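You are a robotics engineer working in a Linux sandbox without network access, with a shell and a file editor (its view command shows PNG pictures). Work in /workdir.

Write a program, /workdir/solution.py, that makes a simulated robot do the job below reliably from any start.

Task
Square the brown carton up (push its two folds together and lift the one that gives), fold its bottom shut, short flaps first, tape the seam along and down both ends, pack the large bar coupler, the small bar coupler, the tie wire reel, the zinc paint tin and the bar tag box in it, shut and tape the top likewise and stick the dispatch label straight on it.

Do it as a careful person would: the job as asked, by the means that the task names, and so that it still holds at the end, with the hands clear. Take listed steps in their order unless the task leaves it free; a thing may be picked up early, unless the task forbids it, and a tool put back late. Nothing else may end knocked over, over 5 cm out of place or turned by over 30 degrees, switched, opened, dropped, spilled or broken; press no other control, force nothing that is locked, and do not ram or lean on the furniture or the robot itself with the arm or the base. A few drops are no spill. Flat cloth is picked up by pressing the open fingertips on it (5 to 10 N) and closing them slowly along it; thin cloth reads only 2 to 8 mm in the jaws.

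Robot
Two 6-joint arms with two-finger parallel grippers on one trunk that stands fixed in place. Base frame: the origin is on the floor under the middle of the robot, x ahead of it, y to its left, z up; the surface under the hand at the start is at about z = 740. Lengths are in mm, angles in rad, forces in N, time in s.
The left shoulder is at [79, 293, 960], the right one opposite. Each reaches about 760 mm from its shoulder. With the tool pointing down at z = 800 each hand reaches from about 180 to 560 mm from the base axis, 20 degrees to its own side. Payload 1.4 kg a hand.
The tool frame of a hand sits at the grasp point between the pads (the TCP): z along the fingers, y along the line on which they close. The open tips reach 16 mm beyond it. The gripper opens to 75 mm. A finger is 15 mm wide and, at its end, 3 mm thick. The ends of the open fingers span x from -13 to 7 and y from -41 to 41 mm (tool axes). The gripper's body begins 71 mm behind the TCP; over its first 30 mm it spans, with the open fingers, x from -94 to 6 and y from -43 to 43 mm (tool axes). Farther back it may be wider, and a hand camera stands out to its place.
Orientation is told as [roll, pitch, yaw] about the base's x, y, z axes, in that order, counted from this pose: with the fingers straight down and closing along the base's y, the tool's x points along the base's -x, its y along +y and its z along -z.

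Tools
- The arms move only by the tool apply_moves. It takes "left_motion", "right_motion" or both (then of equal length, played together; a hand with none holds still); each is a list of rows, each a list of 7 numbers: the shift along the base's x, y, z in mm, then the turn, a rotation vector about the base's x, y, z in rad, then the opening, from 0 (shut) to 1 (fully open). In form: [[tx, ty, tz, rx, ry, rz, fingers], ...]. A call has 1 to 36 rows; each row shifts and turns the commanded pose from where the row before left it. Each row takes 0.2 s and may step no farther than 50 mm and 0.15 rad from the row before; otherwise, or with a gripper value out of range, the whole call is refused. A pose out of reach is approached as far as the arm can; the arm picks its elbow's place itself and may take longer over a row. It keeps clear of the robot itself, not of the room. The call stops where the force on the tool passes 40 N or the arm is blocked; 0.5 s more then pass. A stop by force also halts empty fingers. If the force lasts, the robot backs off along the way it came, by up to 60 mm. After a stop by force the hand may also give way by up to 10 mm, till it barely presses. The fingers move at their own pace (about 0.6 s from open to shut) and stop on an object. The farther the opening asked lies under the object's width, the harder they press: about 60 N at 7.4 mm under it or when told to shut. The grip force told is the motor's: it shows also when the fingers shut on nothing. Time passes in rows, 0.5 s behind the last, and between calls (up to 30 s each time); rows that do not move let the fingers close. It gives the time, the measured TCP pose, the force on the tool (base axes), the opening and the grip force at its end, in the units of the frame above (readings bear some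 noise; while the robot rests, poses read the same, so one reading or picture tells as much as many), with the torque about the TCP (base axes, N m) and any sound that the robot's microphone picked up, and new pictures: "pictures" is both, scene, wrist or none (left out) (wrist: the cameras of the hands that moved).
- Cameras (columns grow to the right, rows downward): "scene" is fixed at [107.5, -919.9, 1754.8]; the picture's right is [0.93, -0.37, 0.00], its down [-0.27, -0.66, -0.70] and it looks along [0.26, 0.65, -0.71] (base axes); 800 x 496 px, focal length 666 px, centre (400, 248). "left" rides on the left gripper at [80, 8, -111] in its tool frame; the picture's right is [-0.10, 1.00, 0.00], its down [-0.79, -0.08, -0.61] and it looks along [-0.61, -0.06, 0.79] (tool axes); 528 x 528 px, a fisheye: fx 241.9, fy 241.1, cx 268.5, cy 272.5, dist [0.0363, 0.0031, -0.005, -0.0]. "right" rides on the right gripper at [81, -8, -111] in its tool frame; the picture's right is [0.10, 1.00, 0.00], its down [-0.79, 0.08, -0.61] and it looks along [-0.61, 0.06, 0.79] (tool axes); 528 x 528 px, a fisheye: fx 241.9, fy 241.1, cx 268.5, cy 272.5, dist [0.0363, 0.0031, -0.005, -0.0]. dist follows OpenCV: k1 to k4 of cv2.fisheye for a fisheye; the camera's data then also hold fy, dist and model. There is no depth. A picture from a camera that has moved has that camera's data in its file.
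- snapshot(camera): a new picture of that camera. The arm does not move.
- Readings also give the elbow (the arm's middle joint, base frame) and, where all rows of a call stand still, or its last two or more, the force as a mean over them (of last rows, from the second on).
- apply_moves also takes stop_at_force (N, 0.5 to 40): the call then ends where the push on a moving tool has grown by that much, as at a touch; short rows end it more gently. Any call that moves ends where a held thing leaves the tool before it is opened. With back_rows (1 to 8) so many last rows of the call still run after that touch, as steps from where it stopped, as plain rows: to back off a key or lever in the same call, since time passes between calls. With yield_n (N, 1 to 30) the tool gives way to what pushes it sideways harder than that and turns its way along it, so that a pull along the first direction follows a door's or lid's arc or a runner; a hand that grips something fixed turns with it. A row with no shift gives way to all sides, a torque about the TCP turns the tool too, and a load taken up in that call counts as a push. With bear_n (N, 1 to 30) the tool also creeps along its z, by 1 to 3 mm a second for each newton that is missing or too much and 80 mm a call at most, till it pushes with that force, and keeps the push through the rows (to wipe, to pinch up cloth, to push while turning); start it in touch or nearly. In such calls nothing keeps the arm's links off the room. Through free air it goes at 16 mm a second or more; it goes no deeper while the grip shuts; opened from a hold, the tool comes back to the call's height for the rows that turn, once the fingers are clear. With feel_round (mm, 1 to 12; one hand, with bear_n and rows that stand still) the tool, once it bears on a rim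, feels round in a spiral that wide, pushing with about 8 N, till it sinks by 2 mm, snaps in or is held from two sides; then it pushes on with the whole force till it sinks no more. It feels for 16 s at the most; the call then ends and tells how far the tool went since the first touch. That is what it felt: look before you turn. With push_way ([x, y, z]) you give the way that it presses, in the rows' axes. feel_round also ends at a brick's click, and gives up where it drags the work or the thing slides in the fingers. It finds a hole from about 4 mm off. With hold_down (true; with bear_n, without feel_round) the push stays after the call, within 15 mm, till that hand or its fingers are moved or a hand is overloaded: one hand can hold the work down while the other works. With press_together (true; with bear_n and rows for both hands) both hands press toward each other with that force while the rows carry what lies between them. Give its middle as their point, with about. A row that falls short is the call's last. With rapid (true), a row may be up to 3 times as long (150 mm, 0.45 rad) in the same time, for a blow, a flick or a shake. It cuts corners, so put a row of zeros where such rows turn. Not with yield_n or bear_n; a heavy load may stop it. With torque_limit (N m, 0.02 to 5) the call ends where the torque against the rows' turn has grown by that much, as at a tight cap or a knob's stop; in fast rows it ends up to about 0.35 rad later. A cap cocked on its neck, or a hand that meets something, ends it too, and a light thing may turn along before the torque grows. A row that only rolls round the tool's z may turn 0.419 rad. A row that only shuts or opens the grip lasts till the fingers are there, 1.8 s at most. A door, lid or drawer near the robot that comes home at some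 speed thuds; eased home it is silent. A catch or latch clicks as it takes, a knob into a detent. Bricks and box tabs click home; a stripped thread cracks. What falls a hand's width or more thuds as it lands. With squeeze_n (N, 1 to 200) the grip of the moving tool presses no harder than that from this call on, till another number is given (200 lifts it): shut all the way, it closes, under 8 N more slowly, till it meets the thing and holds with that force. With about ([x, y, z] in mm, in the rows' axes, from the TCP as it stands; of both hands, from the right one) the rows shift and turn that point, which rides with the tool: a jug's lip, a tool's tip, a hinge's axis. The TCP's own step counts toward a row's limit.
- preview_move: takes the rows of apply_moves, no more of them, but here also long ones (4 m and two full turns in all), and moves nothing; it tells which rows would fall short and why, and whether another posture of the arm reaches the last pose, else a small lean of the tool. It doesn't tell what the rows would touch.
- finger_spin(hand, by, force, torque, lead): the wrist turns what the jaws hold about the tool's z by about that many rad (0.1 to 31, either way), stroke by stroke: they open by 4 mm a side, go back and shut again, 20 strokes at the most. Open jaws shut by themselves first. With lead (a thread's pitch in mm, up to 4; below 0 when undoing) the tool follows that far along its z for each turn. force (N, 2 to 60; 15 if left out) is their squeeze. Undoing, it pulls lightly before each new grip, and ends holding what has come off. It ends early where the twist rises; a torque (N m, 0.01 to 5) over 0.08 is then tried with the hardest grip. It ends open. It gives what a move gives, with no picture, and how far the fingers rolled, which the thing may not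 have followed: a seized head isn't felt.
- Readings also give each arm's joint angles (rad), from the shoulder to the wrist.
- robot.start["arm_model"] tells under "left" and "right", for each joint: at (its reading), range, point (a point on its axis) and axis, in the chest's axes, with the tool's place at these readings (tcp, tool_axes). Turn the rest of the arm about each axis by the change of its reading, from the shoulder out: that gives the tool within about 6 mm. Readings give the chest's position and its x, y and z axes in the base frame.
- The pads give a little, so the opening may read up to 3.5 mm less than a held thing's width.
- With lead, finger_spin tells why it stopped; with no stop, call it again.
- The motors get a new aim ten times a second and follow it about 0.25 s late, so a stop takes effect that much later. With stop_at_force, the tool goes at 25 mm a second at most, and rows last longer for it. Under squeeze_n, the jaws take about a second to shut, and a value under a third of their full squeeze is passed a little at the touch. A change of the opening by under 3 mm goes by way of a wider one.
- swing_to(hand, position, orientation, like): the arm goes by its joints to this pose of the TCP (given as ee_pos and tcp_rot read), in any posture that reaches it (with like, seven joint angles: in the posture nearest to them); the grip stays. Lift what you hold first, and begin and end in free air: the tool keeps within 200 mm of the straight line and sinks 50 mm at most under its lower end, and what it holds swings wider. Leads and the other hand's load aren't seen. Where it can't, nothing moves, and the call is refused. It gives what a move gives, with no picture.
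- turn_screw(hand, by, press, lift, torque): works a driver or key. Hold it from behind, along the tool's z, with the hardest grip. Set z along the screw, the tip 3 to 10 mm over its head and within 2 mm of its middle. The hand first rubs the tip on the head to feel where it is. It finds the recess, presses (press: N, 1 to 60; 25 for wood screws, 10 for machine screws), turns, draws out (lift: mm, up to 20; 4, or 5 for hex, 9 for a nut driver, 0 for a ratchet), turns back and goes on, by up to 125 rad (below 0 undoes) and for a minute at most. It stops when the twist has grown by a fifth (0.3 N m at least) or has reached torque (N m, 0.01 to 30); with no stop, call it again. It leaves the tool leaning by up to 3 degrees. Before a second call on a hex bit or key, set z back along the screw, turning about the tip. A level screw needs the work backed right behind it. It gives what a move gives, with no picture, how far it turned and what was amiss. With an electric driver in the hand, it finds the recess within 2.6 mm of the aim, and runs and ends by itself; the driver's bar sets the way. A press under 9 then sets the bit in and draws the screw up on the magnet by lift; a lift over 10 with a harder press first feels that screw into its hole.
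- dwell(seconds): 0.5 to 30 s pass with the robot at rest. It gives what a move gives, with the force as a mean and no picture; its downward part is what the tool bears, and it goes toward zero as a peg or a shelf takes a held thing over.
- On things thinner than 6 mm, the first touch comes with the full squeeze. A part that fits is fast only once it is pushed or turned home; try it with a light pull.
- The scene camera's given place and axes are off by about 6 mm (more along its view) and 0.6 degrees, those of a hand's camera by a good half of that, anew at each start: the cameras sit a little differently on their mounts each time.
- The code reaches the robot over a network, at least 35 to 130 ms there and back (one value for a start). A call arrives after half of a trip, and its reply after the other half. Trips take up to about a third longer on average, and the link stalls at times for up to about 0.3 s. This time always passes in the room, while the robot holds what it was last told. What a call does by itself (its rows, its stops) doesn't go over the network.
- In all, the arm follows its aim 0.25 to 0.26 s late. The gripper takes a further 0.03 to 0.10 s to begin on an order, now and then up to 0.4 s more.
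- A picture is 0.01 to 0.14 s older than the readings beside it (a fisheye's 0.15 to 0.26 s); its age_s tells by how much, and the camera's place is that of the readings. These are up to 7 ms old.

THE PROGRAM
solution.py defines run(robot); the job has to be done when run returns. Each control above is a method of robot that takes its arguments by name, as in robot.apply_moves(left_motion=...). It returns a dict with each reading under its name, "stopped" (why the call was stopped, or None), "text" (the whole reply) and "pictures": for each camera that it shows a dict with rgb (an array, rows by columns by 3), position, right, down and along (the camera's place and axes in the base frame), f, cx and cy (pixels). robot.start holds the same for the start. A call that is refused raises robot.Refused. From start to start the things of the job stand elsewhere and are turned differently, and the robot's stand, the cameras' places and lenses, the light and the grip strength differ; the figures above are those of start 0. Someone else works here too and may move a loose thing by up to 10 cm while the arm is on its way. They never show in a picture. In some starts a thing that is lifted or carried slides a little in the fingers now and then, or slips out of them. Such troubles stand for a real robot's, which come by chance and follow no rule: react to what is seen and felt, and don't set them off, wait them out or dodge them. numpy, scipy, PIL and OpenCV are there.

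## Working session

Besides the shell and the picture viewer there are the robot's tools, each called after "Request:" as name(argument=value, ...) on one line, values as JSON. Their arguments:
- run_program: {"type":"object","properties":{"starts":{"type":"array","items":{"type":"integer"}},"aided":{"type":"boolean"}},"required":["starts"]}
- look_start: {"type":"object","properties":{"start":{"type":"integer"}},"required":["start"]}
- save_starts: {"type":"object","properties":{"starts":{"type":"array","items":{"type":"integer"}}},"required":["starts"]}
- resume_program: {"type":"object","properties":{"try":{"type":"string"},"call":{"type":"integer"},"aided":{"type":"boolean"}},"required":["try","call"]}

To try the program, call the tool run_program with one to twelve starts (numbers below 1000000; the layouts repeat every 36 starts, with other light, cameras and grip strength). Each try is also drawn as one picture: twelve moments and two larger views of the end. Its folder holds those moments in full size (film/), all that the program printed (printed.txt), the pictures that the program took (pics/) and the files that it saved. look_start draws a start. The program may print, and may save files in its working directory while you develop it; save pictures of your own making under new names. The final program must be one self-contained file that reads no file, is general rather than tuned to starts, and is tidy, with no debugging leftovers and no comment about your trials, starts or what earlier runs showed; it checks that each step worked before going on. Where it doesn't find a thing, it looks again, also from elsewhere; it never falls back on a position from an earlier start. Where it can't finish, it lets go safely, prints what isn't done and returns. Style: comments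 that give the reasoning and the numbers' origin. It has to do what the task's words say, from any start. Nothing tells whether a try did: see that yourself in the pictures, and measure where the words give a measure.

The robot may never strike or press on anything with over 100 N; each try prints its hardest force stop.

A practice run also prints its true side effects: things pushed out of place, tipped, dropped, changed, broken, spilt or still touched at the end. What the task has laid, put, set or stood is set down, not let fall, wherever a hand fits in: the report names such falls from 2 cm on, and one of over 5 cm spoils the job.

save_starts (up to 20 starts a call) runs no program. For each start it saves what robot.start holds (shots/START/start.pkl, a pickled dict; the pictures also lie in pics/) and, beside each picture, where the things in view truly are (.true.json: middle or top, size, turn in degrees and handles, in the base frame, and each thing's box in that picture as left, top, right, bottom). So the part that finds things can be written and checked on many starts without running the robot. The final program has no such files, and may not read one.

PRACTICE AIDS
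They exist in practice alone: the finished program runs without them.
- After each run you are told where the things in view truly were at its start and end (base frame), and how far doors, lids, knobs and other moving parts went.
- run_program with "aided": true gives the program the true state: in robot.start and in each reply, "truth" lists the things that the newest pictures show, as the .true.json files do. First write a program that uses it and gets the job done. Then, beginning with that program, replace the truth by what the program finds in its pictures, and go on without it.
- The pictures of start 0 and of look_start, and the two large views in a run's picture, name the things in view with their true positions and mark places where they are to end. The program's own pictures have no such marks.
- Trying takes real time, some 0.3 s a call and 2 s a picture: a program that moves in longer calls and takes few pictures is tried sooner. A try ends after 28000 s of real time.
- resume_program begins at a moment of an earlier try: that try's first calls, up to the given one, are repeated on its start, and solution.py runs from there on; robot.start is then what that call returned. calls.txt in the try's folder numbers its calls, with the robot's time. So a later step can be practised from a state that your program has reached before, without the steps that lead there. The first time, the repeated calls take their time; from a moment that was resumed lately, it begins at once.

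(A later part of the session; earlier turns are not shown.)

```bash
cd /workdir; cat src/66_tape.py
```

```text
# ---------------------------------------------------------------------------------------------
# Taping
# ---------------------------------------------------------------------------------------------

# The gun is held across its handle, 50 mm ahead of its middle, with the tool's x to the nose.
GUN_IN_HAND = Frame(vec(-50, 0, -7), rx(180))
# The roller's way, counted from the middle of the seam: the corners begin and end, the tape ends.
CORNER_RADIUS = ROLLER_RADIUS + 6
CORNER_IN = LENGTH / 2 + CARD - 6
CORNER_OUT = CORNER_IN + CORNER_RADIUS * math.pi / 2
TAPE_END = CORNER_OUT + 39  # nearly half way down, where the tape from the other mouth ends
HOLD_DOWN = 16.0  # pressed on the bench with this, the carton does not slide away from the roller


def on_seam(carton, held, way, slope, push=0.0, off=0.0):
    """The gun's roller so far along its way from right to left. At a `slope` of 90 degrees the
    gun's nose points down, at 0 to the right."""
    level = np.clip(way, -CORNER_IN, CORNER_IN)
    bend = np.clip((way - level) / CORNER_RADIUS, -math.pi / 2, math.pi / 2)
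    surface = carton.frame.child((0, level, LONG_RIM + CARD / 2 - 6), about(0, -bend))
    return Aim(surface(0, way - level - bend * CORNER_RADIUS, CORNER_RADIUS + off),
               carton.frame.axes @ pointing(0, 0, slope - 90) @ rx(180) @ held.axes.T,
               force=-push * surface.axes[:, 2], at=held.world(ROLLER))


def taping_way(carton, held):
    """Up the right end and on to the top, along the seam, down the left end, and away until the
    tape parts, 100 mm from where it sticks. It sticks from some 4 N on. The roller is lifted round
    the corners, where the long flaps' ends would catch it."""
    def high(*rows):
        return [on_seam(carton, held, *row) for row in rows]

    def low(*rows):
        """With the hand between the robot's beam below and the left arm above. At over 22
        degrees the blade would scrape the left wall."""
        rises = [880 - on_seam(carton, held, way, 0).point[2] for way, *_ in rows]
        return [on_seam(carton, held, way, np.clip(rise / 3, -12, 22), *rest)
                for rise, (way, *rest) in zip(rises, rows)]
    top, side = CORNER_IN - 8, CORNER_OUT + 4
    corner = [(top, 0), *[(way, 0, 5) for way in np.linspace(top + 5, side - 3, 6)], (side, 0, 4)]
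    return (high((-TAPE_END, 106, 0, 40), (-TAPE_END, 106, 0, 6)),
            high((-TAPE_END, 106), (-TAPE_END, 106, 5), (-side + 3, 106, 5),
                 *[(-way, np.interp(way, (top, side), (95, 106)), 0, 5) for way, *_ in corner[::-1]]),
            high((-top, 95), (-top, 95, 5), (-70, 87, 5)),
            high((0, 50, 5), (50, 15, 5)) + low((top - 10, 5)),
            low((top + 2, 5), *corner),
            low((side,), (side, 5), (TAPE_END, 5), (TAPE_END,), (TAPE_END - 10, 0, 35)),
            high((CORNER_OUT + 15, 30, 0, 70), (CORNER_OUT - 6, 45, 0, 92)))


def on_both_flaps(carton, along, dip, angle, above=0.0):
    """The left hand's open fingertips on both long flaps, 68 mm from their creases."""
    across = FLAP / 2 * (sin(max(carton.upper[2], angle - 8)) - sin(max(carton.upper[3], angle - 8)))
    return Aim(carton.frame(across, along, LONG_RIM + 7 + 68 * cos(angle) + above),
               pointing(carton.yaw - 90, dip), min(WIDTH + CARD - 136 * sin(angle), FULL_GAP),
               -np.interp(angle, (45, 85, 90), (0, 8, HOLD_DOWN)) * UP)


def shutting_way(carton, along, dip):
    return [on_both_flaps(carton, along, dip, 45, 40),
            *[on_both_flaps(carton, along, dip, angle) for angle in range(45, 91, 5)]]


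def steadying_way(carton, across, along, heading, dip, roll):
    """The left fingertips press the carton on the bench, so that it does not give way."""
    aim = Aim(carton.frame(across, along, LONG_RIM + 5), pointing(heading, dip, roll))
    return [aim.shifted(30 * UP), aim, aim.but(force=-HOLD_DOWN * UP)]


def plan_steadying(rig, beside):
    """The arms cross here, and have but a few millimetres to spare."""
    carton = rig.carton

    def merits(choices):
        ways = [steadying_way(carton, *choice) for choice in choices]
        room = rig.rate(rig.left, [[*way, resisting(way[-1], beside[-1])] for way in ways],
                        touch=("carton",), beside=beside)
        across, along = np.abs(choices[:, 0]), choices[:, 1]
        return room - np.maximum.reduce([(across - along) / 12, across - 45, along - 45])

    choices = list(itertools.product((-30, 0, 30), (-20, 10, 40), range(-70, -19, 10),
                                     range(25, 66, 10), range(-60, 121, 30)))
    merit, choice = rig.hunt(merits, choices, vec(10, 10, 5, 4, 12), np.geomspace(1.5, 0.3, 6), 100, 10)
    print("  steady", I([merit]), I(choice))  # DEV
    return steadying_way(carton, *choice)


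def resisting(hold, roller):
    """The left hand takes up half of the roller's sideways push."""
    return hold.but(force=-HOLD_DOWN * UP - roller.force * (0.5, 0.5, 0))


def swung(gun, angle):
    """The gun after its handle has been pushed round. It turns about the far rim of its hub."""
    middle = gun.frame.world(LIES[gun.lie] @ vec(140, 26, 0))
    place = middle + rz(angle) @ (gun.frame.origin - middle)
    return replace(gun, x=place[0], y=place[1], yaw=gun.yaw + angle)


def gun_grip(gun):
    """When the gun lies on its back, its side plate covers the handle from 45 mm on."""
    return GUN_IN_HAND.child((23 * (gun.lie != FLAT), 0, 0))


def at_gun(gun, held, gap=48.0):
    return Aim(gun.frame(*GUN_CENTRE), gun.frame.axes @ held.axes.T, gap, at=held.world(GUN_CENTRE))


def gun_way(gun, skew):
    """The wrist cannot roll far enough to face the handle squarely. So the open fingers come
    down astride it at a `skew`, and swing it round by that much."""
    grip, spot = at_gun(swung(gun, skew), gun_grip(gun)), gun_grip(gun).local(ZERO)
    astride = grip.shifted(gun.frame(*spot) - swung(gun, skew).frame(*spot)).but(gap=FULL_GAP)
    return [astride.shifted(70 * UP), astride.shifted(35 * UP), astride, grip, grip.shifted(45 * UP)]


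SKEWS = [(skew,) for skew in range(-40, 61, 2)]
AT_GUN = {"ignore": (GUN,), "touch": ("bench",)}


def locate_gun(rig, views):
    """The gun belongs where it was first seen from close by, or where someone else has put it."""
    known, gun = rig.things[GUN], locate(rig, GUN, views)
    if rig.gun_home is None or (at_home(rig, known) and apart(known, gun) > 35 and not rig.attempt):
        rig.gun_home = gun


def at_home(rig, gun):
    """Three quarters of what the task allows."""
    return (gun.lie == FLAT and apart(gun, rig.gun_home) < 38
            and abs(wrap(gun.yaw - rig.gun_home.yaw)) < 22)


def handy(rig, gun):
    """Whether the right hand can take the gun there in the grip for taping."""
    return rig.rate(rig.right, [gun_way(gun, *skew) for skew in SKEWS], beside=False, **AT_GUN).max() > 7


def handy_places(rig, gun):
    """Places to the right of the carton where the gun can be taken without a skew."""
    places = [replace(gun, x=x, y=y, yaw=yaw) for x in range(180, 520, 30)
              for y in range(-720, -300, 30) for yaw in (-120, -90, 45, 60, 75, 90)]
    points = np.array([np.vstack([prism.hull()[::5] for prism in place.prisms()]) for place in places])
    room = np.min([shape.distance(points).min(1) for shape in rig.obstacles((GUN,))], 0)
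    places = [place for place in itertools.compress(places, room > 25)
              if rig.bench.distance(place.frame.world(vec((-40, 0, 0), (200, 0, 0)))).max() < -15]
    if not places:
        raise Setback("there is no place to lay the gun")
    room = rig.rate(rig.right, [gun_way(place, 0) for place in places], beside=False, **AT_GUN)
    merits = room - [apart(gun, place) / 40 + abs(wrap(gun.yaw - place.yaw)) / 30 for place in places]
    return [places[i] for i in np.argsort(-merits)[:40]]


def move_gun(rig, places):
    """Take the gun by its handle at whatever slant the hand can, and lay it at one of the places."""
    right = rig.right

    def held(spin, pitch):
        axes = rz(spin) @ ry(pitch) @ rx(180)
        # Spun round, the fingers have their broad side toward the roll, and must keep further off.
        behind = gun_grip(rig.things[GUN]).origin[0] + spin / 12 + abs(pitch) / 5
        return Frame(behind * axes[0] - vec(0, 0, 5), axes.T)

    def way(frame, *places):
        return [at_gun(place, frame).shifted(z * UP) for place in places for z in (60, 35, 0)]

    if not right.load:
        grips = itertools.product((0, 180), range(-50, 51, 10))
        grip, _ = line_up(rig, partial(locate_gun, rig),
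                          lambda _, grip, place: way(held(*grip), rig.things[GUN], place),
                          list(itertools.product(grips, places)), [right],
                          lambda grip, place: (abs(grip[1]) + places.index(place)) / 8, **AT_GUN)[right]
        print("  move gun", grip)  # DEV
        aims = way(held(*grip), rig.things[GUN])
        take(rig, right, GUN, SIZES[GUN][1], held(*grip), aims[1:], aims[1])
    place, = rig.best(right, partial(way, right.load.frame), zip(places),
                      lambda place: places.index(place) / 8, least=-10, **AT_GUN)
    aims = way(right.load.frame, place)
    rig.travel({right: aims[1].but(gap=0)}, pace=0.5)
    put(rig, right, place, aims[1:], aims[:1])


def topple_gun(rig):
    """The gun has landed upright, and so the hand could not lay it down. The shut fingertips push
    it over by the top of its roll, toward its side plate; it goes after some 40 mm."""
    def way(_, *pose):
        gun = rig.things[GUN]
        aims = [Aim(gun.frame.world(LIES[gun.lie] @ (TAPE_ROLL + z * UP)) + 35 * UP, pointing(*pose))
                for z in (42, -35)]
        return [aims[0].shifted(60 * UP), *aims, aims[1].shifted(60 * UP)]

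    poses = itertools.product(range(-120, 91, 30), (50, 65, 80), range(-180, 180, 30))
    pose = line_up(rig, partial(locate, rig, GUN), lambda *choice: way(*choice)[:2] + way(*choice)[3:],
                   list(poses), [rig.right], lambda heading, dip, roll: -dip / 8)[rig.right]
    rig.fallen.append(GUN)
    rig.move({rig.right: way(rig.right, *pose)}, 40)
    find_fallen(rig, rig.fallen.pop())


def fetch_gun(rig):
    """Get the gun into the grip for taping, however it lies or is held."""
    right = rig.right

    def way(_, skew):
        return gun_way(rig.things[GUN], skew)

    if right.load and norm(turn_between(right.load.frame.axes, GUN_IN_HAND.axes)) > 0.17:
        move_gun(rig, handy_places(rig, right.load.thing))
    if not right.load:
        for _ in range(2):
            if rig.things[GUN].lie in (ON_ROLL, ON_ROLLER):
                topple_gun(rig)
        if not handy(rig, rig.things[GUN]):
            move_gun(rig, handy_places(rig, rig.things[GUN]))
        skew, = line_up(rig, partial(locate_gun, rig), way, SKEWS, [right], lambda skew: 2 * abs(skew),
                        least=4, **AT_GUN)[right]
        print("  gun", skew)  # DEV
        aims = way(right, skew)
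        take(rig, right, GUN, SIZES[GUN][1], gun_grip(rig.things[GUN]), aims[1:-1], aims[-1])
    if right.load.thing.lie == ON_BACK:
        turn_gun_over(rig)


def turn_gun_over(rig):
    """The gun has been picked up from its back. The left hand takes the end of the handle, and
    rolls it over while the right hand lets go. At this place the gun hangs as steeply as both
    wrists allow, so that its weight does not twist it out of the fingers."""
    left, right = rig.arms
    gun, place = replace(right.load.thing, lie=FLAT), vec(305, 120, 972)
    grip = Aim(place, pointing(40, 0, -32), at=GUN_IN_HAND(50, 0, 0))
    ends = [Aim(place, pointing(-50, 58, roll), at=vec(-3, 0, 94)) for roll in (-90, 0, 90)]
    first = grip.but(at=right.load.frame(50, 0, 0))
    park(rig, left)
    rig.travel({right: first}, pace=0.6)
    rig.travel({left: ends[0].back(50).but(gap=50)})
    rig.settle(left, right)
    rig.move({left: [ends[0].but(gap=50)]}, 45)
    peek("right", "left")  # DEV
    hand_on(rig, right, gun, Frame(vec(-3, 0, 44), ry(-90)))
    rig.move({left: ends[:1], right: [first.back(60).but(gap=50)]}, 45)
    rig.move({left: ends[1:], right: [grip.back(60).but(gap=50)]})
    rig.settle(left, right)
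    peek("right", "left")  # DEV
    rig.move({right: [grip.but(gap=50)]}, 45)
    hand_on(rig, left, gun, GUN_IN_HAND)
    rig.move({right: [grip], left: [ends[-1].back(50).but(gap=50)]}, 45)


def hand_on(rig, giver, gun, held):
    taker = rig.other(giver)
    rig.grasp(taker, gun, SIZES[GUN][1], held)
    giver.load = None
    rig.move({giver: [giver.aim], taker: [taker.aim]})  # the weight passes over
    rig.grip(giver, 50)


def check_gun(rig):
    """See by its roll of tape how the gun lies in the hand: it may slide or tilt on the pads."""
    right, load = rig.right, rig.right.load

    def slid(x):
        return Frame(vec(x[0], 0, x[1]), ry(x[2])).child(load.frame.origin, load.frame.axes)
    result = fit(look(rig, "right"),
                 lambda x: load.thing.prisms(right.tool.child(slid(x).origin, slid(x).axes))[1:2],
                 (12, 4, 3), 22, spacing=6)
    print("  in hand", result.x, result.support)  # DEV
    if result.support < 0.5:
        return_gun(rig)
        raise Setback("the gun has turned in the fingers")
    right.load = replace(load, frame=slid(result.x))


def lay_gun(rig, place):
    """Lay the gun down from the grip for taping, and with the open fingers swing it into place."""
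    right = rig.right
    skew, = rig.best(right, partial(gun_way, place), SKEWS, lambda skew: 2 * abs(skew), **AT_GUN)
    above, _, astride, grip, lifted = gun_way(place, skew)
    laid = at_gun(swung(place, skew), right.load.frame)
    play = np.clip(skew, -10, 10) * place.frame.axes[:, 1]  # of the handle between the fingers
    rig.travel({right: lifted.but(gap=0)}, pace=0.6)
    put(rig, right, place, [lifted, laid], [grip, astride.shifted(play).but(gap=grip.gap), astride, above])


def return_gun(rig):
    right, home = rig.right, rig.gun_home
    gun = rig.things.get(GUN)
    if right.load or (not at_home(rig, gun) and (gun.lie != FLAT or handy(rig, home))):
        fetch_gun(rig)
        lay_gun(rig, home if handy(rig, home) else handy_places(rig, home)[0])
    if not at_home(rig, rig.things[GUN]):
        move_gun(rig, [home])
    gun = locate(rig, GUN, look(rig, "right", "scene"))
    print("  gun back", I([apart(gun, home), gun.yaw - home.yaw]))  # DEV
    if not at_home(rig, gun):
        raise Setback("the gun is not back in its place")


def roll(rig, aims):
    """Lead the roller through the aims while the left hand holds the carton."""
    left, right = rig.arms
    rig.move({right: aims, left: [resisting(left.aim, aim) for aim in aims]}, 30)
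    if not aims[-1].force.any():
        rig.settle(right)
    if norm(right.lag) > 15:
        raise Setback("the roller has left its way")
    print("  roller", I(rig.carton.frame.local(right.tool(*right.aim.at))))  # DEV


def check_tape(rig):
    """Look for tape, which is twice as warm in colour as card, on the seam and both ends."""
    frame, views = rig.carton.frame, look(rig, "scene")
    for where, normal, spots in (
            ("right end", -frame.axes[:, 1], [(0, -LENGTH / 2 - CARD, z) for z in (22, 32, 42)]),
            ("left end", frame.axes[:, 1], [(0, LENGTH / 2 + CARD, z) for z in (22, 32, 42)]),
            ("seam", UP, [(x, y, LONG_RIM + 2) for x in (-8, 8) for y in range(-112, 113, 14)])):
        spots = frame.world(np.array(spots))
        for _ in range(4):
            good = [view for view in views if view.sees(spots).all()
                    and (unit(view.frame.origin - spots) @ normal).min() > 0.3]
            if any((view.colours(view.project(spots)[None])[..., 0] > 0.76).all() for view in good):
                break
            views = look_afresh(rig, spots.mean(0), normal)
        else:
            raise Setback(f"there is no tape on the {where}")


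def run_gun(rig):
    """Hold the long flaps shut and run the gun over the seam and both ends."""
    left, right = rig.arms
    crease_long_flaps(rig)
    if not right.load:
        put_right(rig, folding=False)
    fetch_gun(rig)
    rig.travel({right: taping_way(rig.carton, right.load.frame)[0][0]}, pace=0.6)
    chosen = line_up(rig, partial(locate_carton, rig),
                     lambda _, *choice: shutting_way(rig.carton, *choice), FLATTENING_CHOICES, [left],
                     flattening_cost, ignore=("carton",))[left]
    print("  shut", chosen)  # DEV
    check_gun(rig)
    rig.move({left: shutting_way(rig.carton, *chosen)[:1]})
    rig.settle(left, within=2.5)
    rig.maybe = rig.carton, replace(rig.carton, upper=SHUT)
    rig.move({left: shutting_way(rig.carton, *chosen)}, 50)
    carton = rig.note(rig.maybe[1])
    *first, middle, corner, end, away = taping_way(carton, right.load.frame)
    steady = plan_steadying(rig, [*corner[::2], end[-1], *end[1:3]])
    for part in first:
        roll(rig, part)
    rig.move({left: [left.aim.eased(), left.aim.eased().shifted(60 * UP)]})
    rig.travel({left: PARKED["left"]})
    rig.move({right: middle}, 45)
    rig.travel({left: steady[0]}, berth=12)
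    rig.move({left: steady}, 50)
    for part in (corner, end):
        roll(rig, part)
    rig.move({left: steady[::-1]})
    rig.travel({left: PARKED["left"]}, berth=12)
    rig.move({right: away}, 60)


def tape(rig):
    if not rig.tape_laid:
        run_gun(rig)
        rig.tape_laid = True
    return_gun(rig)
    rig.tape_laid = False
    check_tape(rig)
```

```bash
cd /workdir; cat src/68_pack.py src/62_turn.py
```

```text
# ---------------------------------------------------------------------------------------------
# Packing
# ---------------------------------------------------------------------------------------------

# Between the upright flaps the hand has little room, and the left end must stay free for the short
# flap there to be bent down. This layout leaves the most room by the shapes of hand and goods.
# For each good: the turn of the grip (see at_good) and the choice for `stowing`.
SLOTS = {LARGE: (90, vec(-14, -97, 0, 91, 36, -2, 3, 8)),
         SMALL: (0, vec(35, 24, 0, 91, -4, -15, -12, -8)),
         REEL: (0, vec(50, -43, 0, 129, 20, -10, -10, 2)),
         TIN: (0, vec(-20, -50, 0, 89, 18, -2, 4, 10)),
         TAGS: (0, vec(-19, 13, 0, 90, -9, 0, 1, 16))}
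# Heights and tilts on the way in: high up, the wrist cannot bend far enough to point straight down.
SHAFT = (215, 20), (170, 10), (120, 0), (45, 0)


def grip_width(good, turn):
    return good.size[0 if turn > 45 else 1]


def at_good(good, turn, pitch, lean=0.0, play=20.0):
    """The open fingers around a good, their tips 5 mm above its foot. At a `turn` of 0 they close
    across it, at 90 on its ends. `pitch` tilts the hand alone, `lean` the good with it."""
    width, height = grip_width(good, turn), good.size[2]
    return Aim(vec(good.x, good.y, good.foot + (height * cos(lean) + width * abs(sin(lean))) / 2),
               rz(good.yaw + turn) @ rx(lean) @ ry(pitch) @ DOWNWARD, min(width + play, FULL_GAP),
               at=vec(-2.5, 0, TIP[2] - min(height / 2 - 5, 15) / cos(pitch)))


def fetching_way(good, turn, pitch, spin=0.0):
    aim = at_good(good.changed((0, 0, spin)), turn, pitch)
    shaft = [(80, 0)] if good.foot < FLOOR else SHAFT[:-1]
    return [raised(aim, *each) for each in (*shaft, (good.size[2] + 3, 0), (0, 0))]


def raised(aim, z, tilt):
    return aim.shifted(z * UP).but(axes=ry(-tilt) @ aim.axes)


def spins(good):
    """The turns about the upright after which a good looks the same."""
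    return [(spin,) for spin in range(0, 360, 15 if good.round else 180)]


def all_grips(good):
    both = good.name in (LARGE, SMALL) and good.lie == FLAT
    return itertools.product((0, 90) if both else (0,), range(-48, 37, 12))


def fetching_room(rig, arm, goods, grip, gone=()):
    """For each of these places of a good, the room that the hand has to take or leave it there."""
    ways = [fetching_way(good, *grip, *spin)[::2] for good in goods for spin in spins(good)]
    return rig.rate(arm, ways, ignore=(goods[0].name, "carton lower", *gone), touch=("bench",),
                    beside=[PARKED[rig.other(arm).name]]).reshape(len(goods), -1).max(1)


def best_room(rig, arm, good, gone=()):
    return max(fetching_room(rig, arm, [good], grip, gone)[0] for grip in all_grips(good))


def fetch(rig, arm, name, grip):
    def way(_, spin):
        return fetching_way(rig.things[name], *grip, spin)

    park(rig, rig.other(arm))
    spin, = line_up(rig, partial(locate, rig, name), way, spins(rig.things[name]), [arm], least=-3,
                    ignore=(name, "carton lower"), touch=("bench",))[arm]
    good, aims = rig.things[name], way(arm, spin)
    held = Frame(aims[-1].at, aims[-1].axes.T @ rz(good.yaw + spin))
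    take(rig, arm, name, grip_width(good, grip[0]), held, aims[1:], *aims[-3::-1])


def free_places(rig, good):
    """Places on the bench for a good, with room for the fingers around it."""
    points = np.array(list(itertools.product(range(180, 600, 20), range(-160, 500, 20), [BENCH + 15])))
    room = np.min([shape.distance(points) for shape in rig.obstacles((good.name,))], 0)
    return [replace(good, x=x, y=y, foot=BENCH)
            for x, y, _ in points[(room > 58) & (rig.bench.distance(points) < -50)]]


def leave(rig, arm):
    """Set the held good down on the bench, as near as there is room."""
    held = arm.load.frame

    def way(place):
        aim = Aim(place.frame.origin, place.frame.axes @ held.axes.T, min(arm.gap + 20, FULL_GAP),
                  at=held.origin)
        return [aim.shifted(80 * UP), aim.shifted(35 * UP), aim]

    places = [(replace(place, yaw=yaw),) for place in free_places(rig, arm.load.thing)[::3]
              for yaw in range(0, 360, 30)]
    place, = rig.best(arm, way, places, lambda place: norm(place.frame.origin - arm.aim.point) / 20,
                      touch=("bench",))
    rig.travel({arm: way(place)[0].but(gap=0)}, pace=0.7)
    put(rig, arm, place, way(place), way(place)[:1])


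def shift(rig, arm, places, merits):
    """Move a good to the best of the places that the hand can. It returns whether it could."""
    good, options = rig.things[places[0].name], []
    for grip in all_grips(good):
        here = fetching_room(rig, arm, [good], grip)[0]
        if here > 2:
            room = np.minimum(here, fetching_room(rig, arm, places, grip))
            scores = np.where(room > 2, room + merits - abs(grip[1]) / 12 - grip[0] / 45, -np.inf)
            options.append((scores.max(), scores.argmax(), grip))
    score, index, grip = max(options, default=(-np.inf, 0, 0))
    if score == -np.inf:
        return False
    print("  shift", good.name, grip, I([places[index].x, places[index].y, places[index].yaw, score]))  # DEV
    fetch(rig, arm, good.name, grip)
    way = partial(fetching_way, places[index], *grip)
    aims = way(*rig.best(arm, way, spins(good), least=-5, touch=("bench",)))
    rig.travel({arm: aims[0].but(gap=0)}, pace=0.7)
    put(rig, arm, places[index], aims, aims[:1])
    return True


def make_room(rig, room, *wanted):
    """Put goods aside, away from the carton and from the `wanted` places of things, for as long as
    they keep room(goods taken as gone) below zero."""
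    for _ in GOODS:
        if room(()) >= 0 or room([good.name for good in rig.loose]) < room(()) + 1:
            return
        zone = [prism for thing in (rig.carton, *wanted) for prism in thing.prisms()]

        def distance(good):
            return min(prism.distance(good.frame.origin) for prism in zone)

        good = max(rig.loose, key=lambda good: room((good.name,)) - distance(good) / 100)
        places = sorted((place for place in free_places(rig, good)
                         if place.y > 110 and distance(place) > 100), key=partial(apart, good))
        places = [place.changed((0, 0, turn)) for place in places[:60:2]
                  for turn in (0, -45, 45, 90)[:1 if good.round else 4]]
        if not (places and shift(rig, rig.left, places, vec(*[-apart(good, p) / 20 for p in places]))):
            raise Setback(f"the {good.name} is in the way")


def stowing(carton, good, choice):
    """The good in its place, and the ways down and up again. It comes down a little beside its
    place, where there is more room, and goes the rest just above the floor."""
    x, y, z, heading, pitch, lean, *beside = choice
    turn, (x, y, _) = SLOTS[good.name][0] * (good.lie == FLAT), carton.ground(x, y, 0)
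    good = replace(good, x=x, y=y, yaw=carton.yaw + heading - turn, foot=FLOOR + z)
    aim, step = at_good(good, turn, pitch, lean, play=8), carton.ground.axes @ vec(*beside, 0)
    shaft = [raised(aim.shifted(step), max(high - z, 45), tilt) for high, tilt in SHAFT]
    return (good, [*shaft, aim.shifted(step + 6 * UP), aim.shifted(4 * UP), aim],
            [aim.shifted(33 * UP), *shaft[::-1]])


def plan_stowing(rig, good):
    """Suit a good's slot to where the carton and the other goods are. If a fallen good has taken
    the slot, this one goes on top of that."""
    carton, right = rig.carton, rig.right
    others = [shape for shape in rig.obstacles(("carton lower", "carton upper"))
              if shape.distance(carton.frame.origin) < 150]
    rules = {"touch": ("bench",), "beside": False}

    def rooms(choices):
        goods, downs, ups = zip(*[stowing(carton, good, choice) for choice in choices])
        hulls = np.array([each.prisms()[0].hull() for each in goods])
        steps = np.array([down[-3].point - down[-1].point for down in downs])
        # Brushing something sideways does no harm, coming down on it does.
        return np.min([
            rig.rate(right, [down[:5] for down in downs], ignore=("carton lower", *GOODS), **rules),
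            rig.rate(right, [[down[-3], down[-1], up[0]] for down, up in zip(downs, ups)],
                     ignore=("carton lower",), **rules) + 5,
            flap_room(carton, hulls) - 2,
            *[shape.distance(hulls).min(1) + 6 for shape in others],
            *[shape.distance(hulls + steps[:, None]).min(1) for shape in others]], 0)

    def merits(slot, choices):
        room = rooms(choices)
        return (np.minimum(room, 8) + 0.3 * room
                - np.abs(choices - slot) @ vec(0.4, 0.4, 0, 0.02, 0.1, 0.1, 0, 0))

    for level in sorted({0, *[each.foot + each.size[2] - FLOOR for each in rig.packed]}):
        slot = SLOTS[good.name][1] + np.r_[level * UP, [0] * 5]
        _, choice = rig.hunt(partial(merits, slot), [slot], vec(3, 3, 0, 7, 3, 3, 4, 4),
                             np.geomspace(1.5, 0.2, 7))
        print("  stow", good.name, I(rooms([choice])), I(choice))  # DEV
        if rooms([choice])[0] > -4:
            return choice
    raise Setback(f"there is no room for the {good.name} in the carton")


def flap_room(carton, hulls):
    """How far goods keep from where the left flap swings."""
    return norm(carton.flap("left", 0).local(hulls)[..., ::2]).min(-1) - FLAP


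def pass_on(rig, arm, name, grips):
    """Lay a good where the right hand can take it with one of the grips."""
    make_room(rig, lambda gone: best_room(rig, arm, rig.things[name], gone) - 2.5)
    spot = Thing(name, 360, 90, 0)  # the middle of what both hands reach from above
    for berth in (0, 75, 115):
        make_room(rig, lambda gone: min([apart(spot, good) - berth for good in rig.loose
                                         if good.name not in (name, *gone)] + [1]), spot)
        good = rig.things[name]
        places = [replace(place, yaw=yaw)
                  for place in sorted(free_places(rig, good), key=partial(apart, spot))[:40]
                  for yaw in range(0, 180, 180 if good.round else 15)]
        for grip in grips:
            room = fetching_room(rig, rig.right, places, grip)
            some = np.argsort(-room.round(), kind="stable")[:min((room > 9).sum(), 20 if good.round else 120)]
            if len(some) and shift(rig, arm, [places[i] for i in some], room[some]):
                return
    raise Setback(f"the {name} cannot be passed to the right hand")


def take_up(rig, name):
    """Take a good into the right hand, in the grip that its slot calls for."""
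    turn, pitch = SLOTS[name][0] * (rig.things[name].lie == FLAT), SLOTS[name][1][4]
    # Held by its ends, a coupler may be set down on the next of its six flats.
    grips = [(turn, pitch - 60), (turn, pitch)][turn == 0:]
    for _ in range(3):
        good = rig.things[name]
        room = [fetching_room(rig, rig.right, [good], grip)[0] for grip in grips]
        if max(room) > 4:
            break
        inside = good in rig.packed and best_room(rig, rig.right, good) > 2
        pass_on(rig, rig.right if inside or good.y < -60 else rig.left, name, grips)
    fetch(rig, rig.right, name, grips[np.argmax(np.minimum(room, 10))])


def stays(rig, good):
    """A good that has fallen into the carton stays there, unless it is in the way and can be had."""
    return (apart(good, stowing(rig.carton, good, SLOTS[good.name][1])[0]) < 12
            or all(best_room(rig, arm, good) < 4 for arm in rig.arms))


def pack(rig, name):
    right = rig.right
    if not right.load:
        if rig.things[name] in rig.packed and (rig.attempt > 2 or stays(rig, rig.things[name])):
            return
        put_right(rig)
        take_up(rig, name)
    good = right.load.thing
    line_up(rig, partial(locate_carton, rig),
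            lambda _: [stowing(rig.carton, good, SLOTS[name][1])[1][0].but(gap=0)], [()], [right])
    put(rig, right, *stowing(rig.carton, good, plan_stowing(rig, good)))
    # The hand has felt it arrive. Where the camera sees it, too, that tells its place better.
    merit, _, seen = search(rig, look(rig, "right"), rig.things[name], 15)
    if merit > 0.05:
        rig.note(seen)
# ---------------------------------------------------------------------------------------------
# Carrying and turning the carton
# ---------------------------------------------------------------------------------------------

HANG = 60.0  # so far above its centre of gravity the carton hangs, between two fingertips


def tipped(carton):
    """The carton after a quarter turn away from the robot."""
    if carton.lying:
        return replace(carton, lying=False)
    return replace(carton, lying=True, corner=180 - carton.corner,
                   upper=carton.lower, lower=carton.upper)


def pivot(carton, arm, offset):
    """The point of an end wall that lies by `offset` from the centre of gravity. Shutting the
    flaps at one mouth moves that centre by 14 mm toward the other."""
    wall = carton.wall(arm.name)
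    shift = 14 * (carton.lower == SHUT) - 14 * (carton.upper == SHUT)
    # A little toward the sharp corners, the tips press the carton square instead of flat.
    aside = 0.45 * (90 - carton.corner)
    return wall.world(vec(CARD / 2 + 2, aside, shift) + (offset @ wall.axes) * (0, 1, 1))


def carrying_way(carton, goal, arm, first, second, dip, roll):
    """Take the carton by its ends, lift it and set it down as `goal`. Taken on the side that is to
    come up, it swings round by its own weight. `first` and `second` are the fingers' headings."""
    outward = [arm.side * each.ground.axes[:, 1] for each in (carton, goal)]
    tips = carton.lying != goal.lying
    hang = HANG if tips else 18  # with the flaps folded in, there is no card higher up
    start = pivot(carton, arm, hang * (-carton.ground.axes[:, 0] if tips else UP))
    take = Aim(start, pointing(carton.yaw - arm.side * first, dip, roll))
    put = Aim(pivot(goal, arm, hang * UP), pointing(goal.yaw - arm.side * second, dip, roll))
    high = BENCH + math.hypot(tips * (start[2] - BENCH), put.point[2] - BENCH) + 15
    return [take.shifted(30 * outward[0]), take, take.shifted((15 + 15 * tips) * UP),
            put.shifted((high - put.point[2]) * UP), put, put.shifted(30 * outward[1])]


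def carrying_choices(carton, goal, arm):
    """Those with which nothing but a corner of the tips touches the wall."""
    def clear(each, heading, dip, roll):
        axes, normal = pointing(each.yaw - arm.side * heading, dip, roll), each.wall(arm.name).axes[:, 0]
        return headroom(axes, normal) > 6 and -normal @ axes[:, 2] < cos(12)
    headings = range(30, 111, 10)
    return [(first, second, dip, roll) for dip in (5, 15, 25, 35) for roll in range(-180, 180, 30)
            for second in headings if clear(goal, second, dip, roll)
            for first in headings if abs(first - second) < 35 and clear(carton, first, dip, roll)]


def carry(rig, place, tip):
    """Bring the carton to a place (x, y, yaw), with or without a quarter turn."""
    def there(carton):
        return replace(carton, x=place[0], y=place[1], yaw=place[2])

    def goal():
        return replace(there(tipped(rig.carton) if tip else rig.carton), corner=90)

    def way(arm, *choice):
        return carrying_way(rig.carton, goal(), arm, *choice)

    def room(gone):
        ways = [way(rig.left, *choice) for choice in carrying_choices(rig.carton, goal(), rig.left)[::5]]
        return min(room_around(rig, goal(), gone) - berth_for_goods(goal()),
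                   rig.rate(rig.left, ways, ignore=("carton", *gone), beside=False).max() - 4)

    make_room(rig, room, goal())
    chosen = line_up(rig, partial(locate_carton, rig), way,
                     lambda arm: carrying_choices(rig.carton, goal(), arm), rig.arms,
                     lambda first, second, dip, roll: (abs(first - 75) + abs(second - 75) + dip) / 8,
                     ignore=("carton", *[good.name for good in rig.packed]), beside=False)
    print("  carry", chosen.values())  # DEV
    ways = {arm: way(arm, *chosen[arm]) for arm in rig.arms}
    rig.move({arm: ways[arm][:1] for arm in rig.arms})
    rig.settle(*rig.arms, within=3)
    # The carton weighs 1.1 N, and a tip slides on card at about half of what it presses with.
    weight = 1.1 + sum(WEIGHTS[good.name] for good in rig.packed)
    held = {arm: [aim.but(force=(3.5 + 1.35 * weight) * unit(facing.point - aim.point) + weight / 2 * UP)
                  for aim, facing in zip(ways[arm], ways[rig.other(arm)])] for arm in rig.arms}
    rig.maybe = there(rig.carton), goal()
    rig.move({arm: [ways[arm][1], held[arm][1]] for arm in rig.arms}, 35)
    rig.move({arm: held[arm][2:4] for arm in rig.arms}, 50)
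    rig.move({arm: [held[arm][4], *ways[arm][4:]] for arm in rig.arms}, 30)
    rig.note(goal())
    locate_carton(rig, look(rig, "left", "right"), rig.maybe[0])


def berth_for_goods(carton):
    """Where the carton stays for packing, a hand must still fit in beside it."""
    return 30 if not carton.lying and carton.lower == SHUT else 10


def workable(rig, carton, room, folding=True):
    """Whether the hands have so much room to fold and tape the carton where it stands."""
    carton, taper = replace(carton, corner=90, upper=OPEN), copy.copy(rig.right)
    taper.load, depths = Thing(GUN, 0, 0, 0).taken(GUN_IN_HAND), {"left": 155, "right": 135}
    tasks = [(taper, [sum(taping_way(carton, GUN_IN_HAND), [])])]
    if folding:
        tasks += [(rig.left, [long_flap_way(carton, side, dip, 79 - 15 * carton.taped)[::2]
                              for dip in (-6, 6, 18)]) for side in SIDES[2:]]
        tasks += [(arm, [short_flap_way(carton, depths, arm, *choice)[::3]])
                  for arm, choice in zip(rig.arms, ((85, 30, 82), (60, 22, 15)))]
    return all(rig.rate(arm, ways, ignore=("carton", GUN, *GOODS), beside=False).max() > room
               for arm, ways in tasks)


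def work_place(rig, carton):
    """Where the carton, lying or standing as given, is best worked on. By the arms' ranges that is
    a little to the right of the middle, and further out for the lower work on its top."""
    wish = replace(carton, x=440 + 20 * (berth_for_goods(carton) > 10), y=-137, yaw=6, corner=90)
    changes = sorted(itertools.product(range(-45, 46, 15), range(-40, 41, 8), (-4, 0, 4)),
                     key=lambda change: norm(change * vec(0.5, 1, 4)))
    for room in (10, 2):
        found = []
        for change in changes:
            place, cost = wish.changed(change), norm(change * vec(0.5, 1, 4))
            if found and cost > min(found)[0]:
                break
            if (room_around(rig, place, GOODS) > room + 3
                    and rig.bench.distance(place.ground.origin) < -WIDTH / 2 - 25):
                cost += 22 * (room_around(rig, place, (FEEDER,)) < berth_for_goods(place))
                if (not found or cost < min(found)[0]) and (place.lying or workable(rig, place, room)):
                    found.append((cost, place.x, place.y, place.yaw))
        if found:
            print("  place", room, I(min(found)))  # DEV
            return min(found)[1:]
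    raise Setback("there is no place where both hands can work on the carton")


def tip_over(rig):
    carry(rig, work_place(rig, tipped(rig.carton)), True)


def put_right(rig, folding=True):
    """Bring the carton back if it has been pushed out of the hands' range."""
    if not workable(rig, rig.carton, 0, folding):
        carry(rig, work_place(rig, rig.carton), False)


def stand_up(rig):
    if rig.carton.lying and rig.carton.corner < 60:
        square_up(rig)
    if rig.carton.lying:
        tip_over(rig)
    if rig.carton.lying:
        raise Setback("the carton fell back")


def turn_over(rig):
    """Two quarter turns bring the taped bottom down."""
    for _ in range(2):
        if rig.carton.lying or rig.carton.upper == SHUT:
            tip_over(rig)
    if rig.carton.lying or rig.carton.lower != SHUT:
        raise Setback("the carton fell back")
```

```bash
cd /workdir; cat src/57_survey.py; cat dev/b.py dev/dry.py dev/dryall.sh dev/s dev/v dev/sub.py
```

```text
# ---------------------------------------------------------------------------------------------
# Finding the things
# ---------------------------------------------------------------------------------------------

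MATERIALS = {LARGE: ("steel",), SMALL: ("brass",), TAGS: ("yellow",), TIN: ("steel", "green"),
             REEL: ("blue", "white"), FEEDER: ("black", "white"), GUN: ("red",)}


def pattern(thing):
    """What a thing looks like from above. A cut at half height lies within its outline from
    wherever it is seen."""
    name, (length, width, height) = thing.name, thing.size
    level = partial(patch, length=length, width=None if thing.round else max(width, 24))
    patches = [(level(height / 2), *MATERIALS[name])]
    if name == GUN and thing.lie == FLAT:
        patches.append((patch(height / 2, 108, at=TAPE_ROLL), "tape", "red"))
    elif thing.lie == ON_BACK:  # the side plate hides half of the roll and some of the handle
        patches = [(patch(height / 2, 100, 24, (-13, 0)), "red"),
                   (patch(height - 8, 80, 44, (TAPE_ROLL[0], -56)), "tape", "red")]
    elif name == GUN:
        hub = LIES[thing.lie] @ TAPE_ROLL
        patches.append((patch(height / 2 + hub[2] + 20, 98, 49, hub), "tape", "red"))
    elif name == FEEDER:
        patches += [(level(10), "black"), (patch(height, *SIZES[LABEL][:2], (LABEL_LEAD, 0)), "white")]
    elif name == TIN:
        patches += [(level(5), "green"), (level(height), "steel")][:1 + thing.round]
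    elif name == REEL and thing.round:
        patches = [(level(height), "blue"), (level(height), *MATERIALS[name])]
    return patches


def find_bench(rig, views):
    """The bench top is the rectangle around the bench-coloured patch that holds the carton."""
    plan = Plan(views, (0, -1100), (1200, 800), 8)
    bare = (plan.evidence(BENCH, "bench") - plan.evidence(BENCH, "black") > 0.4).astype(np.uint8)
    _, labels = cv2.connectedComponents(cv2.morphologyEx(bare, cv2.MORPH_OPEN, np.ones((3, 3))))
    around = labels[norm(plan.xy - rig.carton.frame.origin[:2]) < 350]
    counts = np.bincount(around[around > 0], minlength=labels.max() + 1)
    if counts.max() < 300:
        raise Setback("the bench is not to be seen")
    cells = plan.xy[counts[labels] > 0.2 * counts.max()]
    (x, y), size, yaw = cv2.minAreaRect(cells.astype(np.float32))
    if size[0] > size[1]:
        size, yaw = size[::-1], yaw + 90
    return block("bench", Frame(vec(x, y, BENCH), rz(wrap(yaw, 180))), (*size, 999))


def find_board(rig, views):
    """The instruction board, 420 by 300 mm, stands behind the carton and leans back."""
    carton = rig.carton
    middle = carton.frame(0, 60, -300)[:2]
    plan = Plan(views, middle - 450, middle + 450, 6, carton.prisms())
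    score, x, y, yaw = plan.match([(patch(3, 60, 420), "steel")],
                                  carton.yaw + np.arange(-45, 46, 3), norm(plan.xy - middle) < 200)
    foot = Frame(vec(x, y, BENCH), rz(yaw)).child((-30, 0, 0), ry(20))
    return [block("board", foot.child((30, 0, 150)), (60, 440, 320))] if score > 0.15 else []


def search(rig, views, known, reach):
    """Look for a thing within `reach` of where it was known. It returns by how much its edges are
    plainer than they need be, how likely it is all in all, and the thing as it is seen."""
    name, middle, patches = known.name, known.frame.origin[:2], pattern(known)
    others = [prism for thing in rig.things.values() if thing.name != name
              for prism in thing.prisms()]
    corners = rig.bench.frame.world(BOX_CORNERS * rig.bench.extent)[:, :2]
    span = reach + max(norm(p.frame.origin[:2]) + norm(p.extent[:2]) for p, *_ in patches)
    low, high = np.clip([middle - span, middle + span], corners.min(0), corners.max(0))
    others = [prism for prism in others if prism.distance(vec(*middle, BENCH)) < span + 150]
    plan = Plan(views, low - 30, high + 30, 3 if name in GOODS else 5, others)
    points = np.dstack([plan.xy, np.full(plan.xy.shape[:2], known.foot + 10)])
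    overhang = 20 if name == GUN else -10  # the gun's handle may stand out over the bench's edge
    allowed = ((rig.bench.distance(points) < overhang) & (norm(plan.xy - middle) < reach)
               & (rig.carton.covers(points) == (known.foot >= FLOOR)))
    for prism in others:
        allowed &= prism.distance(points) > 3
    for board in rig.fixtures:  # its pictures are not the things
        allowed &= (np.abs(board.frame.local(points)[..., :2] - (200, 0)) > (240, 230)).any(-1)
    yaws = {GUN: range(-180, 180, 4), FEEDER: range(90, 270, 5)}.get(
        name, known.yaw + np.arange(-90, 90, 6))
    score, x, y, yaw = plan.match(patches, [known.yaw] if known.round else yaws, allowed, known.foot)
    print(f"  search {name} {known.lie} {known.foot:.0f} {score:.2f}", I([x, y]), end="")  # DEV
    guesses = [replace(known, x=x, y=y, yaw=yaw)] * (score > 0.22)
    if name in GOODS and name in rig.things and name not in rig.fallen:  # steel shows little colour
        guesses.append(known)
    merit, thing = max((pin_down(rig, views, guess, others) for guess in guesses),
                       key=lambda pair: pair[0], default=(0, known))
    print(f" -> {merit:.2f}", I([thing.x, thing.y, thing.yaw]), "true", I(TRUTH.get(name.replace("tape", "red tape"), {}).get("centre", ())))  # DEV
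    return merit - (0.5 if name == GUN else 0.64), merit + score - apart(known, thing) / 1000, thing


def pin_down(rig, views, thing, others):
    """How well the edges of a thing that is roughly known show in the views, and its place."""
    views = nearest(views, thing.frame.origin, 4)
    if thing.name in GOODS:
        snaps = [pair for pair in (snap(rig, view, thing, others) for view in views) if pair[0]]
        merit = np.mean([merit for merit, _ in snaps] or 0)
        return merit, thing.changed(next((by for each, by in snaps if each > 0.85 * merit), ZERO))
    reach, edges = (10, card_edges) if thing.name == GUN else (20, paper_edges)
    result = fit(views, lambda by: thing.changed(by).prisms()[thing.name == FEEDER:3], (5, 5, 6),
                 reach, edges, others + thing.prisms()[3:], 6.0)
    return result.support, thing.changed(result.x)


def look_afresh(rig, target, facing=UP, arm=None):
    """Views of a place from somewhere else, by the hand on whose side of the carton it lies."""
    arm = arm or (rig.left if target[1] > rig.carton.y - 50 else rig.right)
    aims, _ = vantages(rig, arm, target, 60)  # things may not be where they should: keep well off
    rays = unit(np.array([aim.tool(*HAND_BODY[-1, :3]) for aim in aims]) - target)
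    hidden = np.any([ray_hits(prism, target + 30 * facing, rays) < 300
                     for prism in rig.carton.prisms()], 0)
    aside = np.abs([ray @ aim.axes[:, 1] for ray, aim in zip(rays, aims)])
    merits = rays @ facing - hidden - 0.4 * aside + 0.3 * rig.random.random(len(aims))
    rig.travel({arm: aims[merits.argmax()]}, 55)
    return look(rig, arm.name, "scene")


def any_way_up(*things):
    return [replace(thing, lie=lie) for thing in things for lie in (FLAT, *OTHER_LIES[thing.name])]


def locate(rig, name, views, reach=140, *guesses):
    """Find a thing where it was last seen or, as someone may move it by 100 mm, around there."""
    for turn, more in enumerate((0, 0, 100, 100, 300, 600, 600)):
        tries = guesses or (any_way_up(rig.things[name]) if more else [rig.things[name]])
        merit, _, thing = max((search(rig, views, guess, reach + more) for guess in tries),
                              key=lambda find: (find[0] > 0, find[1]))
        if merit > 0:
            return rig.note(thing)
        thing = (thing, tries[0])[turn % 2]
        views = look_afresh(rig, thing.frame.world(thing.centre))
    raise Setback(f"the {name} is not to be seen")


def find_fallen(rig, name):
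    """A thing that has slipped may lie any way up, and if it is a good, in the carton, too."""
    known, feet, views = rig.things[name], [BENCH], look(rig, "scene", "left", "right")
    if name in GOODS and rig.carton.lower == SHUT and apart(known, rig.carton) < 220:
        feet.append(FLOOR)
        views += look_afresh(rig, rig.carton.ground(0, 0, 20), UP, rig.right)[:1]
    for reach in (300, 40):  # roughly at first, then from close by
        views += look_afresh(rig, known.frame.world(known.centre))[:1]
        known = locate(rig, name, views, reach, *any_way_up(*[replace(known, foot=foot) for foot in feet]))


class Shadowgraph:
    """Where a view shows card, on a screen that stands in the carton and faces the camera."""
    CELL, HALF = 7, 50

    def __init__(self, view, middle, others):
        ray = middle - view.frame.origin
        right = unit(np.cross(ray, UP))
        self.frame = Frame(view.frame.origin, np.c_[right, np.cross(unit(ray), right), unit(ray)])
        self.depth = norm(ray)
        rows, columns = np.mgrid[-self.HALF:self.HALF + 1, -self.HALF:self.HALF + 1] * self.CELL
        points = self.frame.world(np.dstack([columns, rows, np.full(rows.shape, self.depth)]))
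        colours = view.colours(view.project(points))
        self.seen = view.sees(points, others)
        self.card = self.seen & (likeness(colours, "brown") > 0.3)

    def shadow(self, plates):
        local = self.frame.local(plates)
        cells = local[..., :2] / np.maximum(local[..., 2:], 20) * self.depth / self.CELL + self.HALF
        canvas = np.zeros(self.seen.shape, np.uint8)
        for outline in np.round(cells * 8).astype(np.int32):
            cv2.fillConvexPoly(canvas, outline, 1, shift=3)
        return self.seen & (canvas > 0)


def measure_flap(views, carton, side):
    """The carton with a long flap at the angle at which its free edges show best."""
    name, angles = f"carton upper {side} flap", np.arange(-20, 80, 2)
    others = [prism for prism in carton.prisms() if prism.name != name]
    flaps = [prism for angle in angles for prism in carton.folded(**{side: angle}).prisms()
             if prism.name == name]
    merits = -np.minimum(np.abs(angles - carton.upper[SIDES.index(side)]) / 15, 2)
    for view in views:
        edges = [edge_points(view, flap, 20, np.not_equal) for flap in flaps]
        owners, edges = np.repeat(range(len(edges)), [len(each) for each in edges]), np.vstack(edges)
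        free = norm(carton.flap(side, 0).local(edges[:, 2])[:, ::2]) > 25
        seen = free & view.sees(edges[:, ::4], others).all(1)
        if seen.any():
            merits += np.max([np.bincount(owners[seen], sharpness(view, edges[seen], aside) - 0.5,
                                          len(angles)) for aside in (-1.5, 0, 1.5)], 0)
    return carton.folded(**{side: float(angles[gaussian_filter1d(merits, 0.8).argmax()])})


def match_carton(rig, views, guess):
    """The carton like `guess` that the views show, and how well they show it (1 at best)."""
    others = [prism for name, thing in rig.things.items() if name in (GUN, FEEDER)
              for prism in thing.prisms()]
    screens = [Shadowgraph(view, guess.frame.origin, others) for view in views]
    plate = np.array([(0, 1, 1), (0, -1, 1), (0, -1, -1), (0, 1, -1)])

    def shadows(carton):
        plates = np.array([prism.frame.world(plate * prism.extent) for prism in carton.prisms()])
        return [(screen.shadow(plates), screen.card) for screen in screens]

    def merits(changes):
        return vec(*[sum(2 * (shadow & card).sum() - shadow.sum()
                         for shadow, card in shadows(guess.changed(change)))
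                     for change in changes]) - 8 * norm(changes / spread) ** 2

    stiff = guess.taped or guess.corner < 8
    spread = vec(45, 45, 15, 1e-3 if stiff else 12 if guess.lying else 5)
    carton = guess.changed(rig.hunt(merits, [0 * spread], spread, np.geomspace(1, 0.08, 10), 32, 4)[1])
    for sides in [(), SIDES[2:]][:1 + (not guess.lying and guess.upper != SHUT)]:
        for side in sides:
            carton = measure_flap(views, carton, side)
        result = fit(views, lambda x: carton.changed(x).prisms(), spread / 5, 10, others=others)
        carton = carton.changed(result.x)
    both = either = 0
    for shadow, card in shadows(carton):
        near = cv2.dilate(shadow.astype(np.uint8), np.ones((13, 13))) > 0
        both, either = both + (shadow & card).sum(), either + (shadow | card & near).sum()
    print(f"  match {both / max(either, 200):.2f} {result.support:.2f} {result.count}", I([carton.x, carton.y, carton.yaw, carton.corner, *carton.upper[2:]]))  # DEV
    return carton, min(both / max(either, 200), result.support)


def locate_carton(rig, views, *guesses):
    """Fit the carton to the hands' views and the scene: as it is known, or as one of the guesses."""
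    views, guesses = views + look(rig, "scene"), [rig.carton, *guesses]
    for turn in (0, 35, -35, 0):
        carton, quality = max((match_carton(rig, views, guess) for guess in guesses),
                              key=lambda pair: pair[1])
        if quality > 0.7:
            return rig.note(carton)
        if quality > 0.45:
            rig.note(carton)
        guesses.append(carton.changed((0, 0, turn)))
        views = look_afresh(rig, rig.carton.frame.origin)
    raise Setback("the carton does not look as it should")


def survey(rig):
    """Calibrate, then find the bench and all that is on it."""
    views = look(rig, "scene", "left", "right")
    calibrate(rig, views)
    rig.bench, rig.fixtures = find_bench(rig, views), find_board(rig, views)
    # The plainest things come first, so that their places are ruled out for the others.
    for name in (GUN, FEEDER, TAGS, REEL, TIN, SMALL, LARGE):
        aside = -380 if name == GUN else 420
        locate(rig, name, views, 300, Thing(name, rig.carton.x, rig.carton.y + aside, 0))
#!/usr/bin/env python3
"""b.py final | b.py [-x extra.py] [-r rundir step] [-u upto] [-v]"""
import sys,glob,pickle,zlib,base64
a=sys.argv[1:]
s='\n\n'.join(open(f).read() for f in sorted(glob.glob('/workdir/src/*.py')))
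if 'final' in a: s=''.join(l for l in s.splitlines(True) if not l.rstrip().endswith('# DEV'))
else:
    s+=open('/workdir/dev/tail.py').read()
    if '-v' in a: s+='VERBOSE=True\n'
    if '-t' in a: s+=f'LIMIT={a[a.index("-t")+1]}\n'
    if '-a' in a: s+=f'ATTEMPTS={a[a.index("-a")+1]}\n'
    if '-s' in a: s+=f'SPAN={a[a.index("-s")+1]}\n'
    if '-u' in a: s+=f'UPTO={a[a.index("-u")+1]}\n'
    for i in [i for i,x in enumerate(a) if x in('-r','-m')]:  # -r run step | -m run view step
        L=pickle.load(open(f'/workdir/runs/{a[i+1]}/log.pkl','rb'))
        if a[i]=='-r': cp=L['cps'][int(a[i+2])]
        else: m=L['views'][int(a[i+2])];cp=(int(a[i+3]),m['call'],m['rig'],m['truth'])
        s+=f'RESUMES.append(({a[i]=="-m"},{base64.b64encode(zlib.compress(pickle.dumps(cp)))!r}))\n';print('resume',a[i+1],'call',cp[1])
    if '-x' in a: s+=open(a[a.index('-x')+1]).read()
open('/workdir/solution.py','w').write(s);compile(s,'solution.py','exec')
# dry run of the steps on the stored layouts, perception stubbed out:  dry.py first last layouts...
exec(open('/workdir/dev/off.py').read())
look=lambda rig,*c:[]
def locate_carton(rig,views,*g): return rig.carton
def locate(rig,name,*a,**k): return rig.things[name]
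def unfold(rig,hold,h):
    rig.move({a:[hold[a](11,0,11)] for a in rig.arms});return 11
if os.path.exists('/workdir/dev/stubs.py'): exec(open('/workdir/dev/stubs.py').read())
if __name__=='__main__':
  for n in sys.argv[3:] or range(36):
    rig=checkpoint(n,int(sys.argv[1])) if '_' in str(n) else layout(int(n));o=[];t0=time.time()
    for name,step in STEPS[int(sys.argv[1]):int(sys.argv[2])+1]:
        try: step(rig);c=rig.carton;o.append(f"{rig.robot.last['time_s']:.0f}s")
        except Setback as e: o.append(f"{name} FAILS {e} "+' '.join(f'{x.name}:{x.lineno}' for x in traceback.extract_tb(e.__traceback__)[1:4]));break
    c=rig.carton;print(n,*o,I([c.x,c.y,c.yaw]),'cpu %.0f'%(time.time()-t0),flush=True)
#!/bin/bash
# dryall.sh first last
cd /workdir; python3 dev/dry.py $1 $2 $(seq 0 2 35) > tmp/d0.txt 2>&1 & python3 dev/dry.py $1 $2 $(seq 1 2 35) > tmp/d1.txt 2>&1; wait
cat tmp/d0.txt tmp/d1.txt | grep -E "${3:-^[0-9]|shift|slide|place}|Error" | awk '{printf "%s", $0; if ($0 ~ /^[0-9]/) print ""}' | sed -E 's/(large|small|tie|zinc|bar) [a-z]+ [a-z]+/\1/g' | cut -c1-${4:-330}
#!/bin/bash
# s run [pattern]: short list of setbacks
for d in /workdir/runs/$1*; do echo "# $(basename $d)"; grep -E "${2:-zzzz}|^SETBACK|Error|GAVE|ALL DONE" $d/out.txt | sed -E "s/; the commanded pose is now the measured one//; s/out of reach, approached as far as the arm can: row [0-9]+//; s/'_(move|play)2.*//; s/stopped in row [0-9]+ //; s/SETBACK//; s/'//g" | cut -c1-190; done; date +%H:%M
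#!/bin/bash
# v run from-regex [lines]
grep -v -E "^   \*\*|^[a-z].*: " /workdir/runs/$1/out.txt | grep -E -m1 -B${4:-0} -A${3:-30} "$2" | sed -E "s/; the commanded pose is now the measured one//; s/out of reach, approached as far as the arm can: row [0-9]+//; s/'_(move|play)2.*//; s/lag 0,0,0 0,0,0 //; s/^ +//; s/'//g; s/ bw=.*//" | cut -c1-170
def sub(f,a,b):
    f='/workdir/src/'+[x for x in __import__('os').listdir('/workdir/src') if x.startswith(str(f))][0] if not str(f).endswith('.py') else f
    s=open(f).read();assert s.count(a)==1,(f,a,s.count(a));open(f,'w').write(s.replace(a,b))
def cut(f,a,b,new):
    f='/workdir/src/'+[x for x in __import__('os').listdir('/workdir/src') if x.startswith(str(f))][0] if not str(f).endswith('.py') else f
    s=open(f).read();assert s.count(a)==1,(f,a,s.count(a));i=s.index(a);j=s.index(b,i) if b else len(s);open(f,'w').write(s[:i]+new+s[j:])
```

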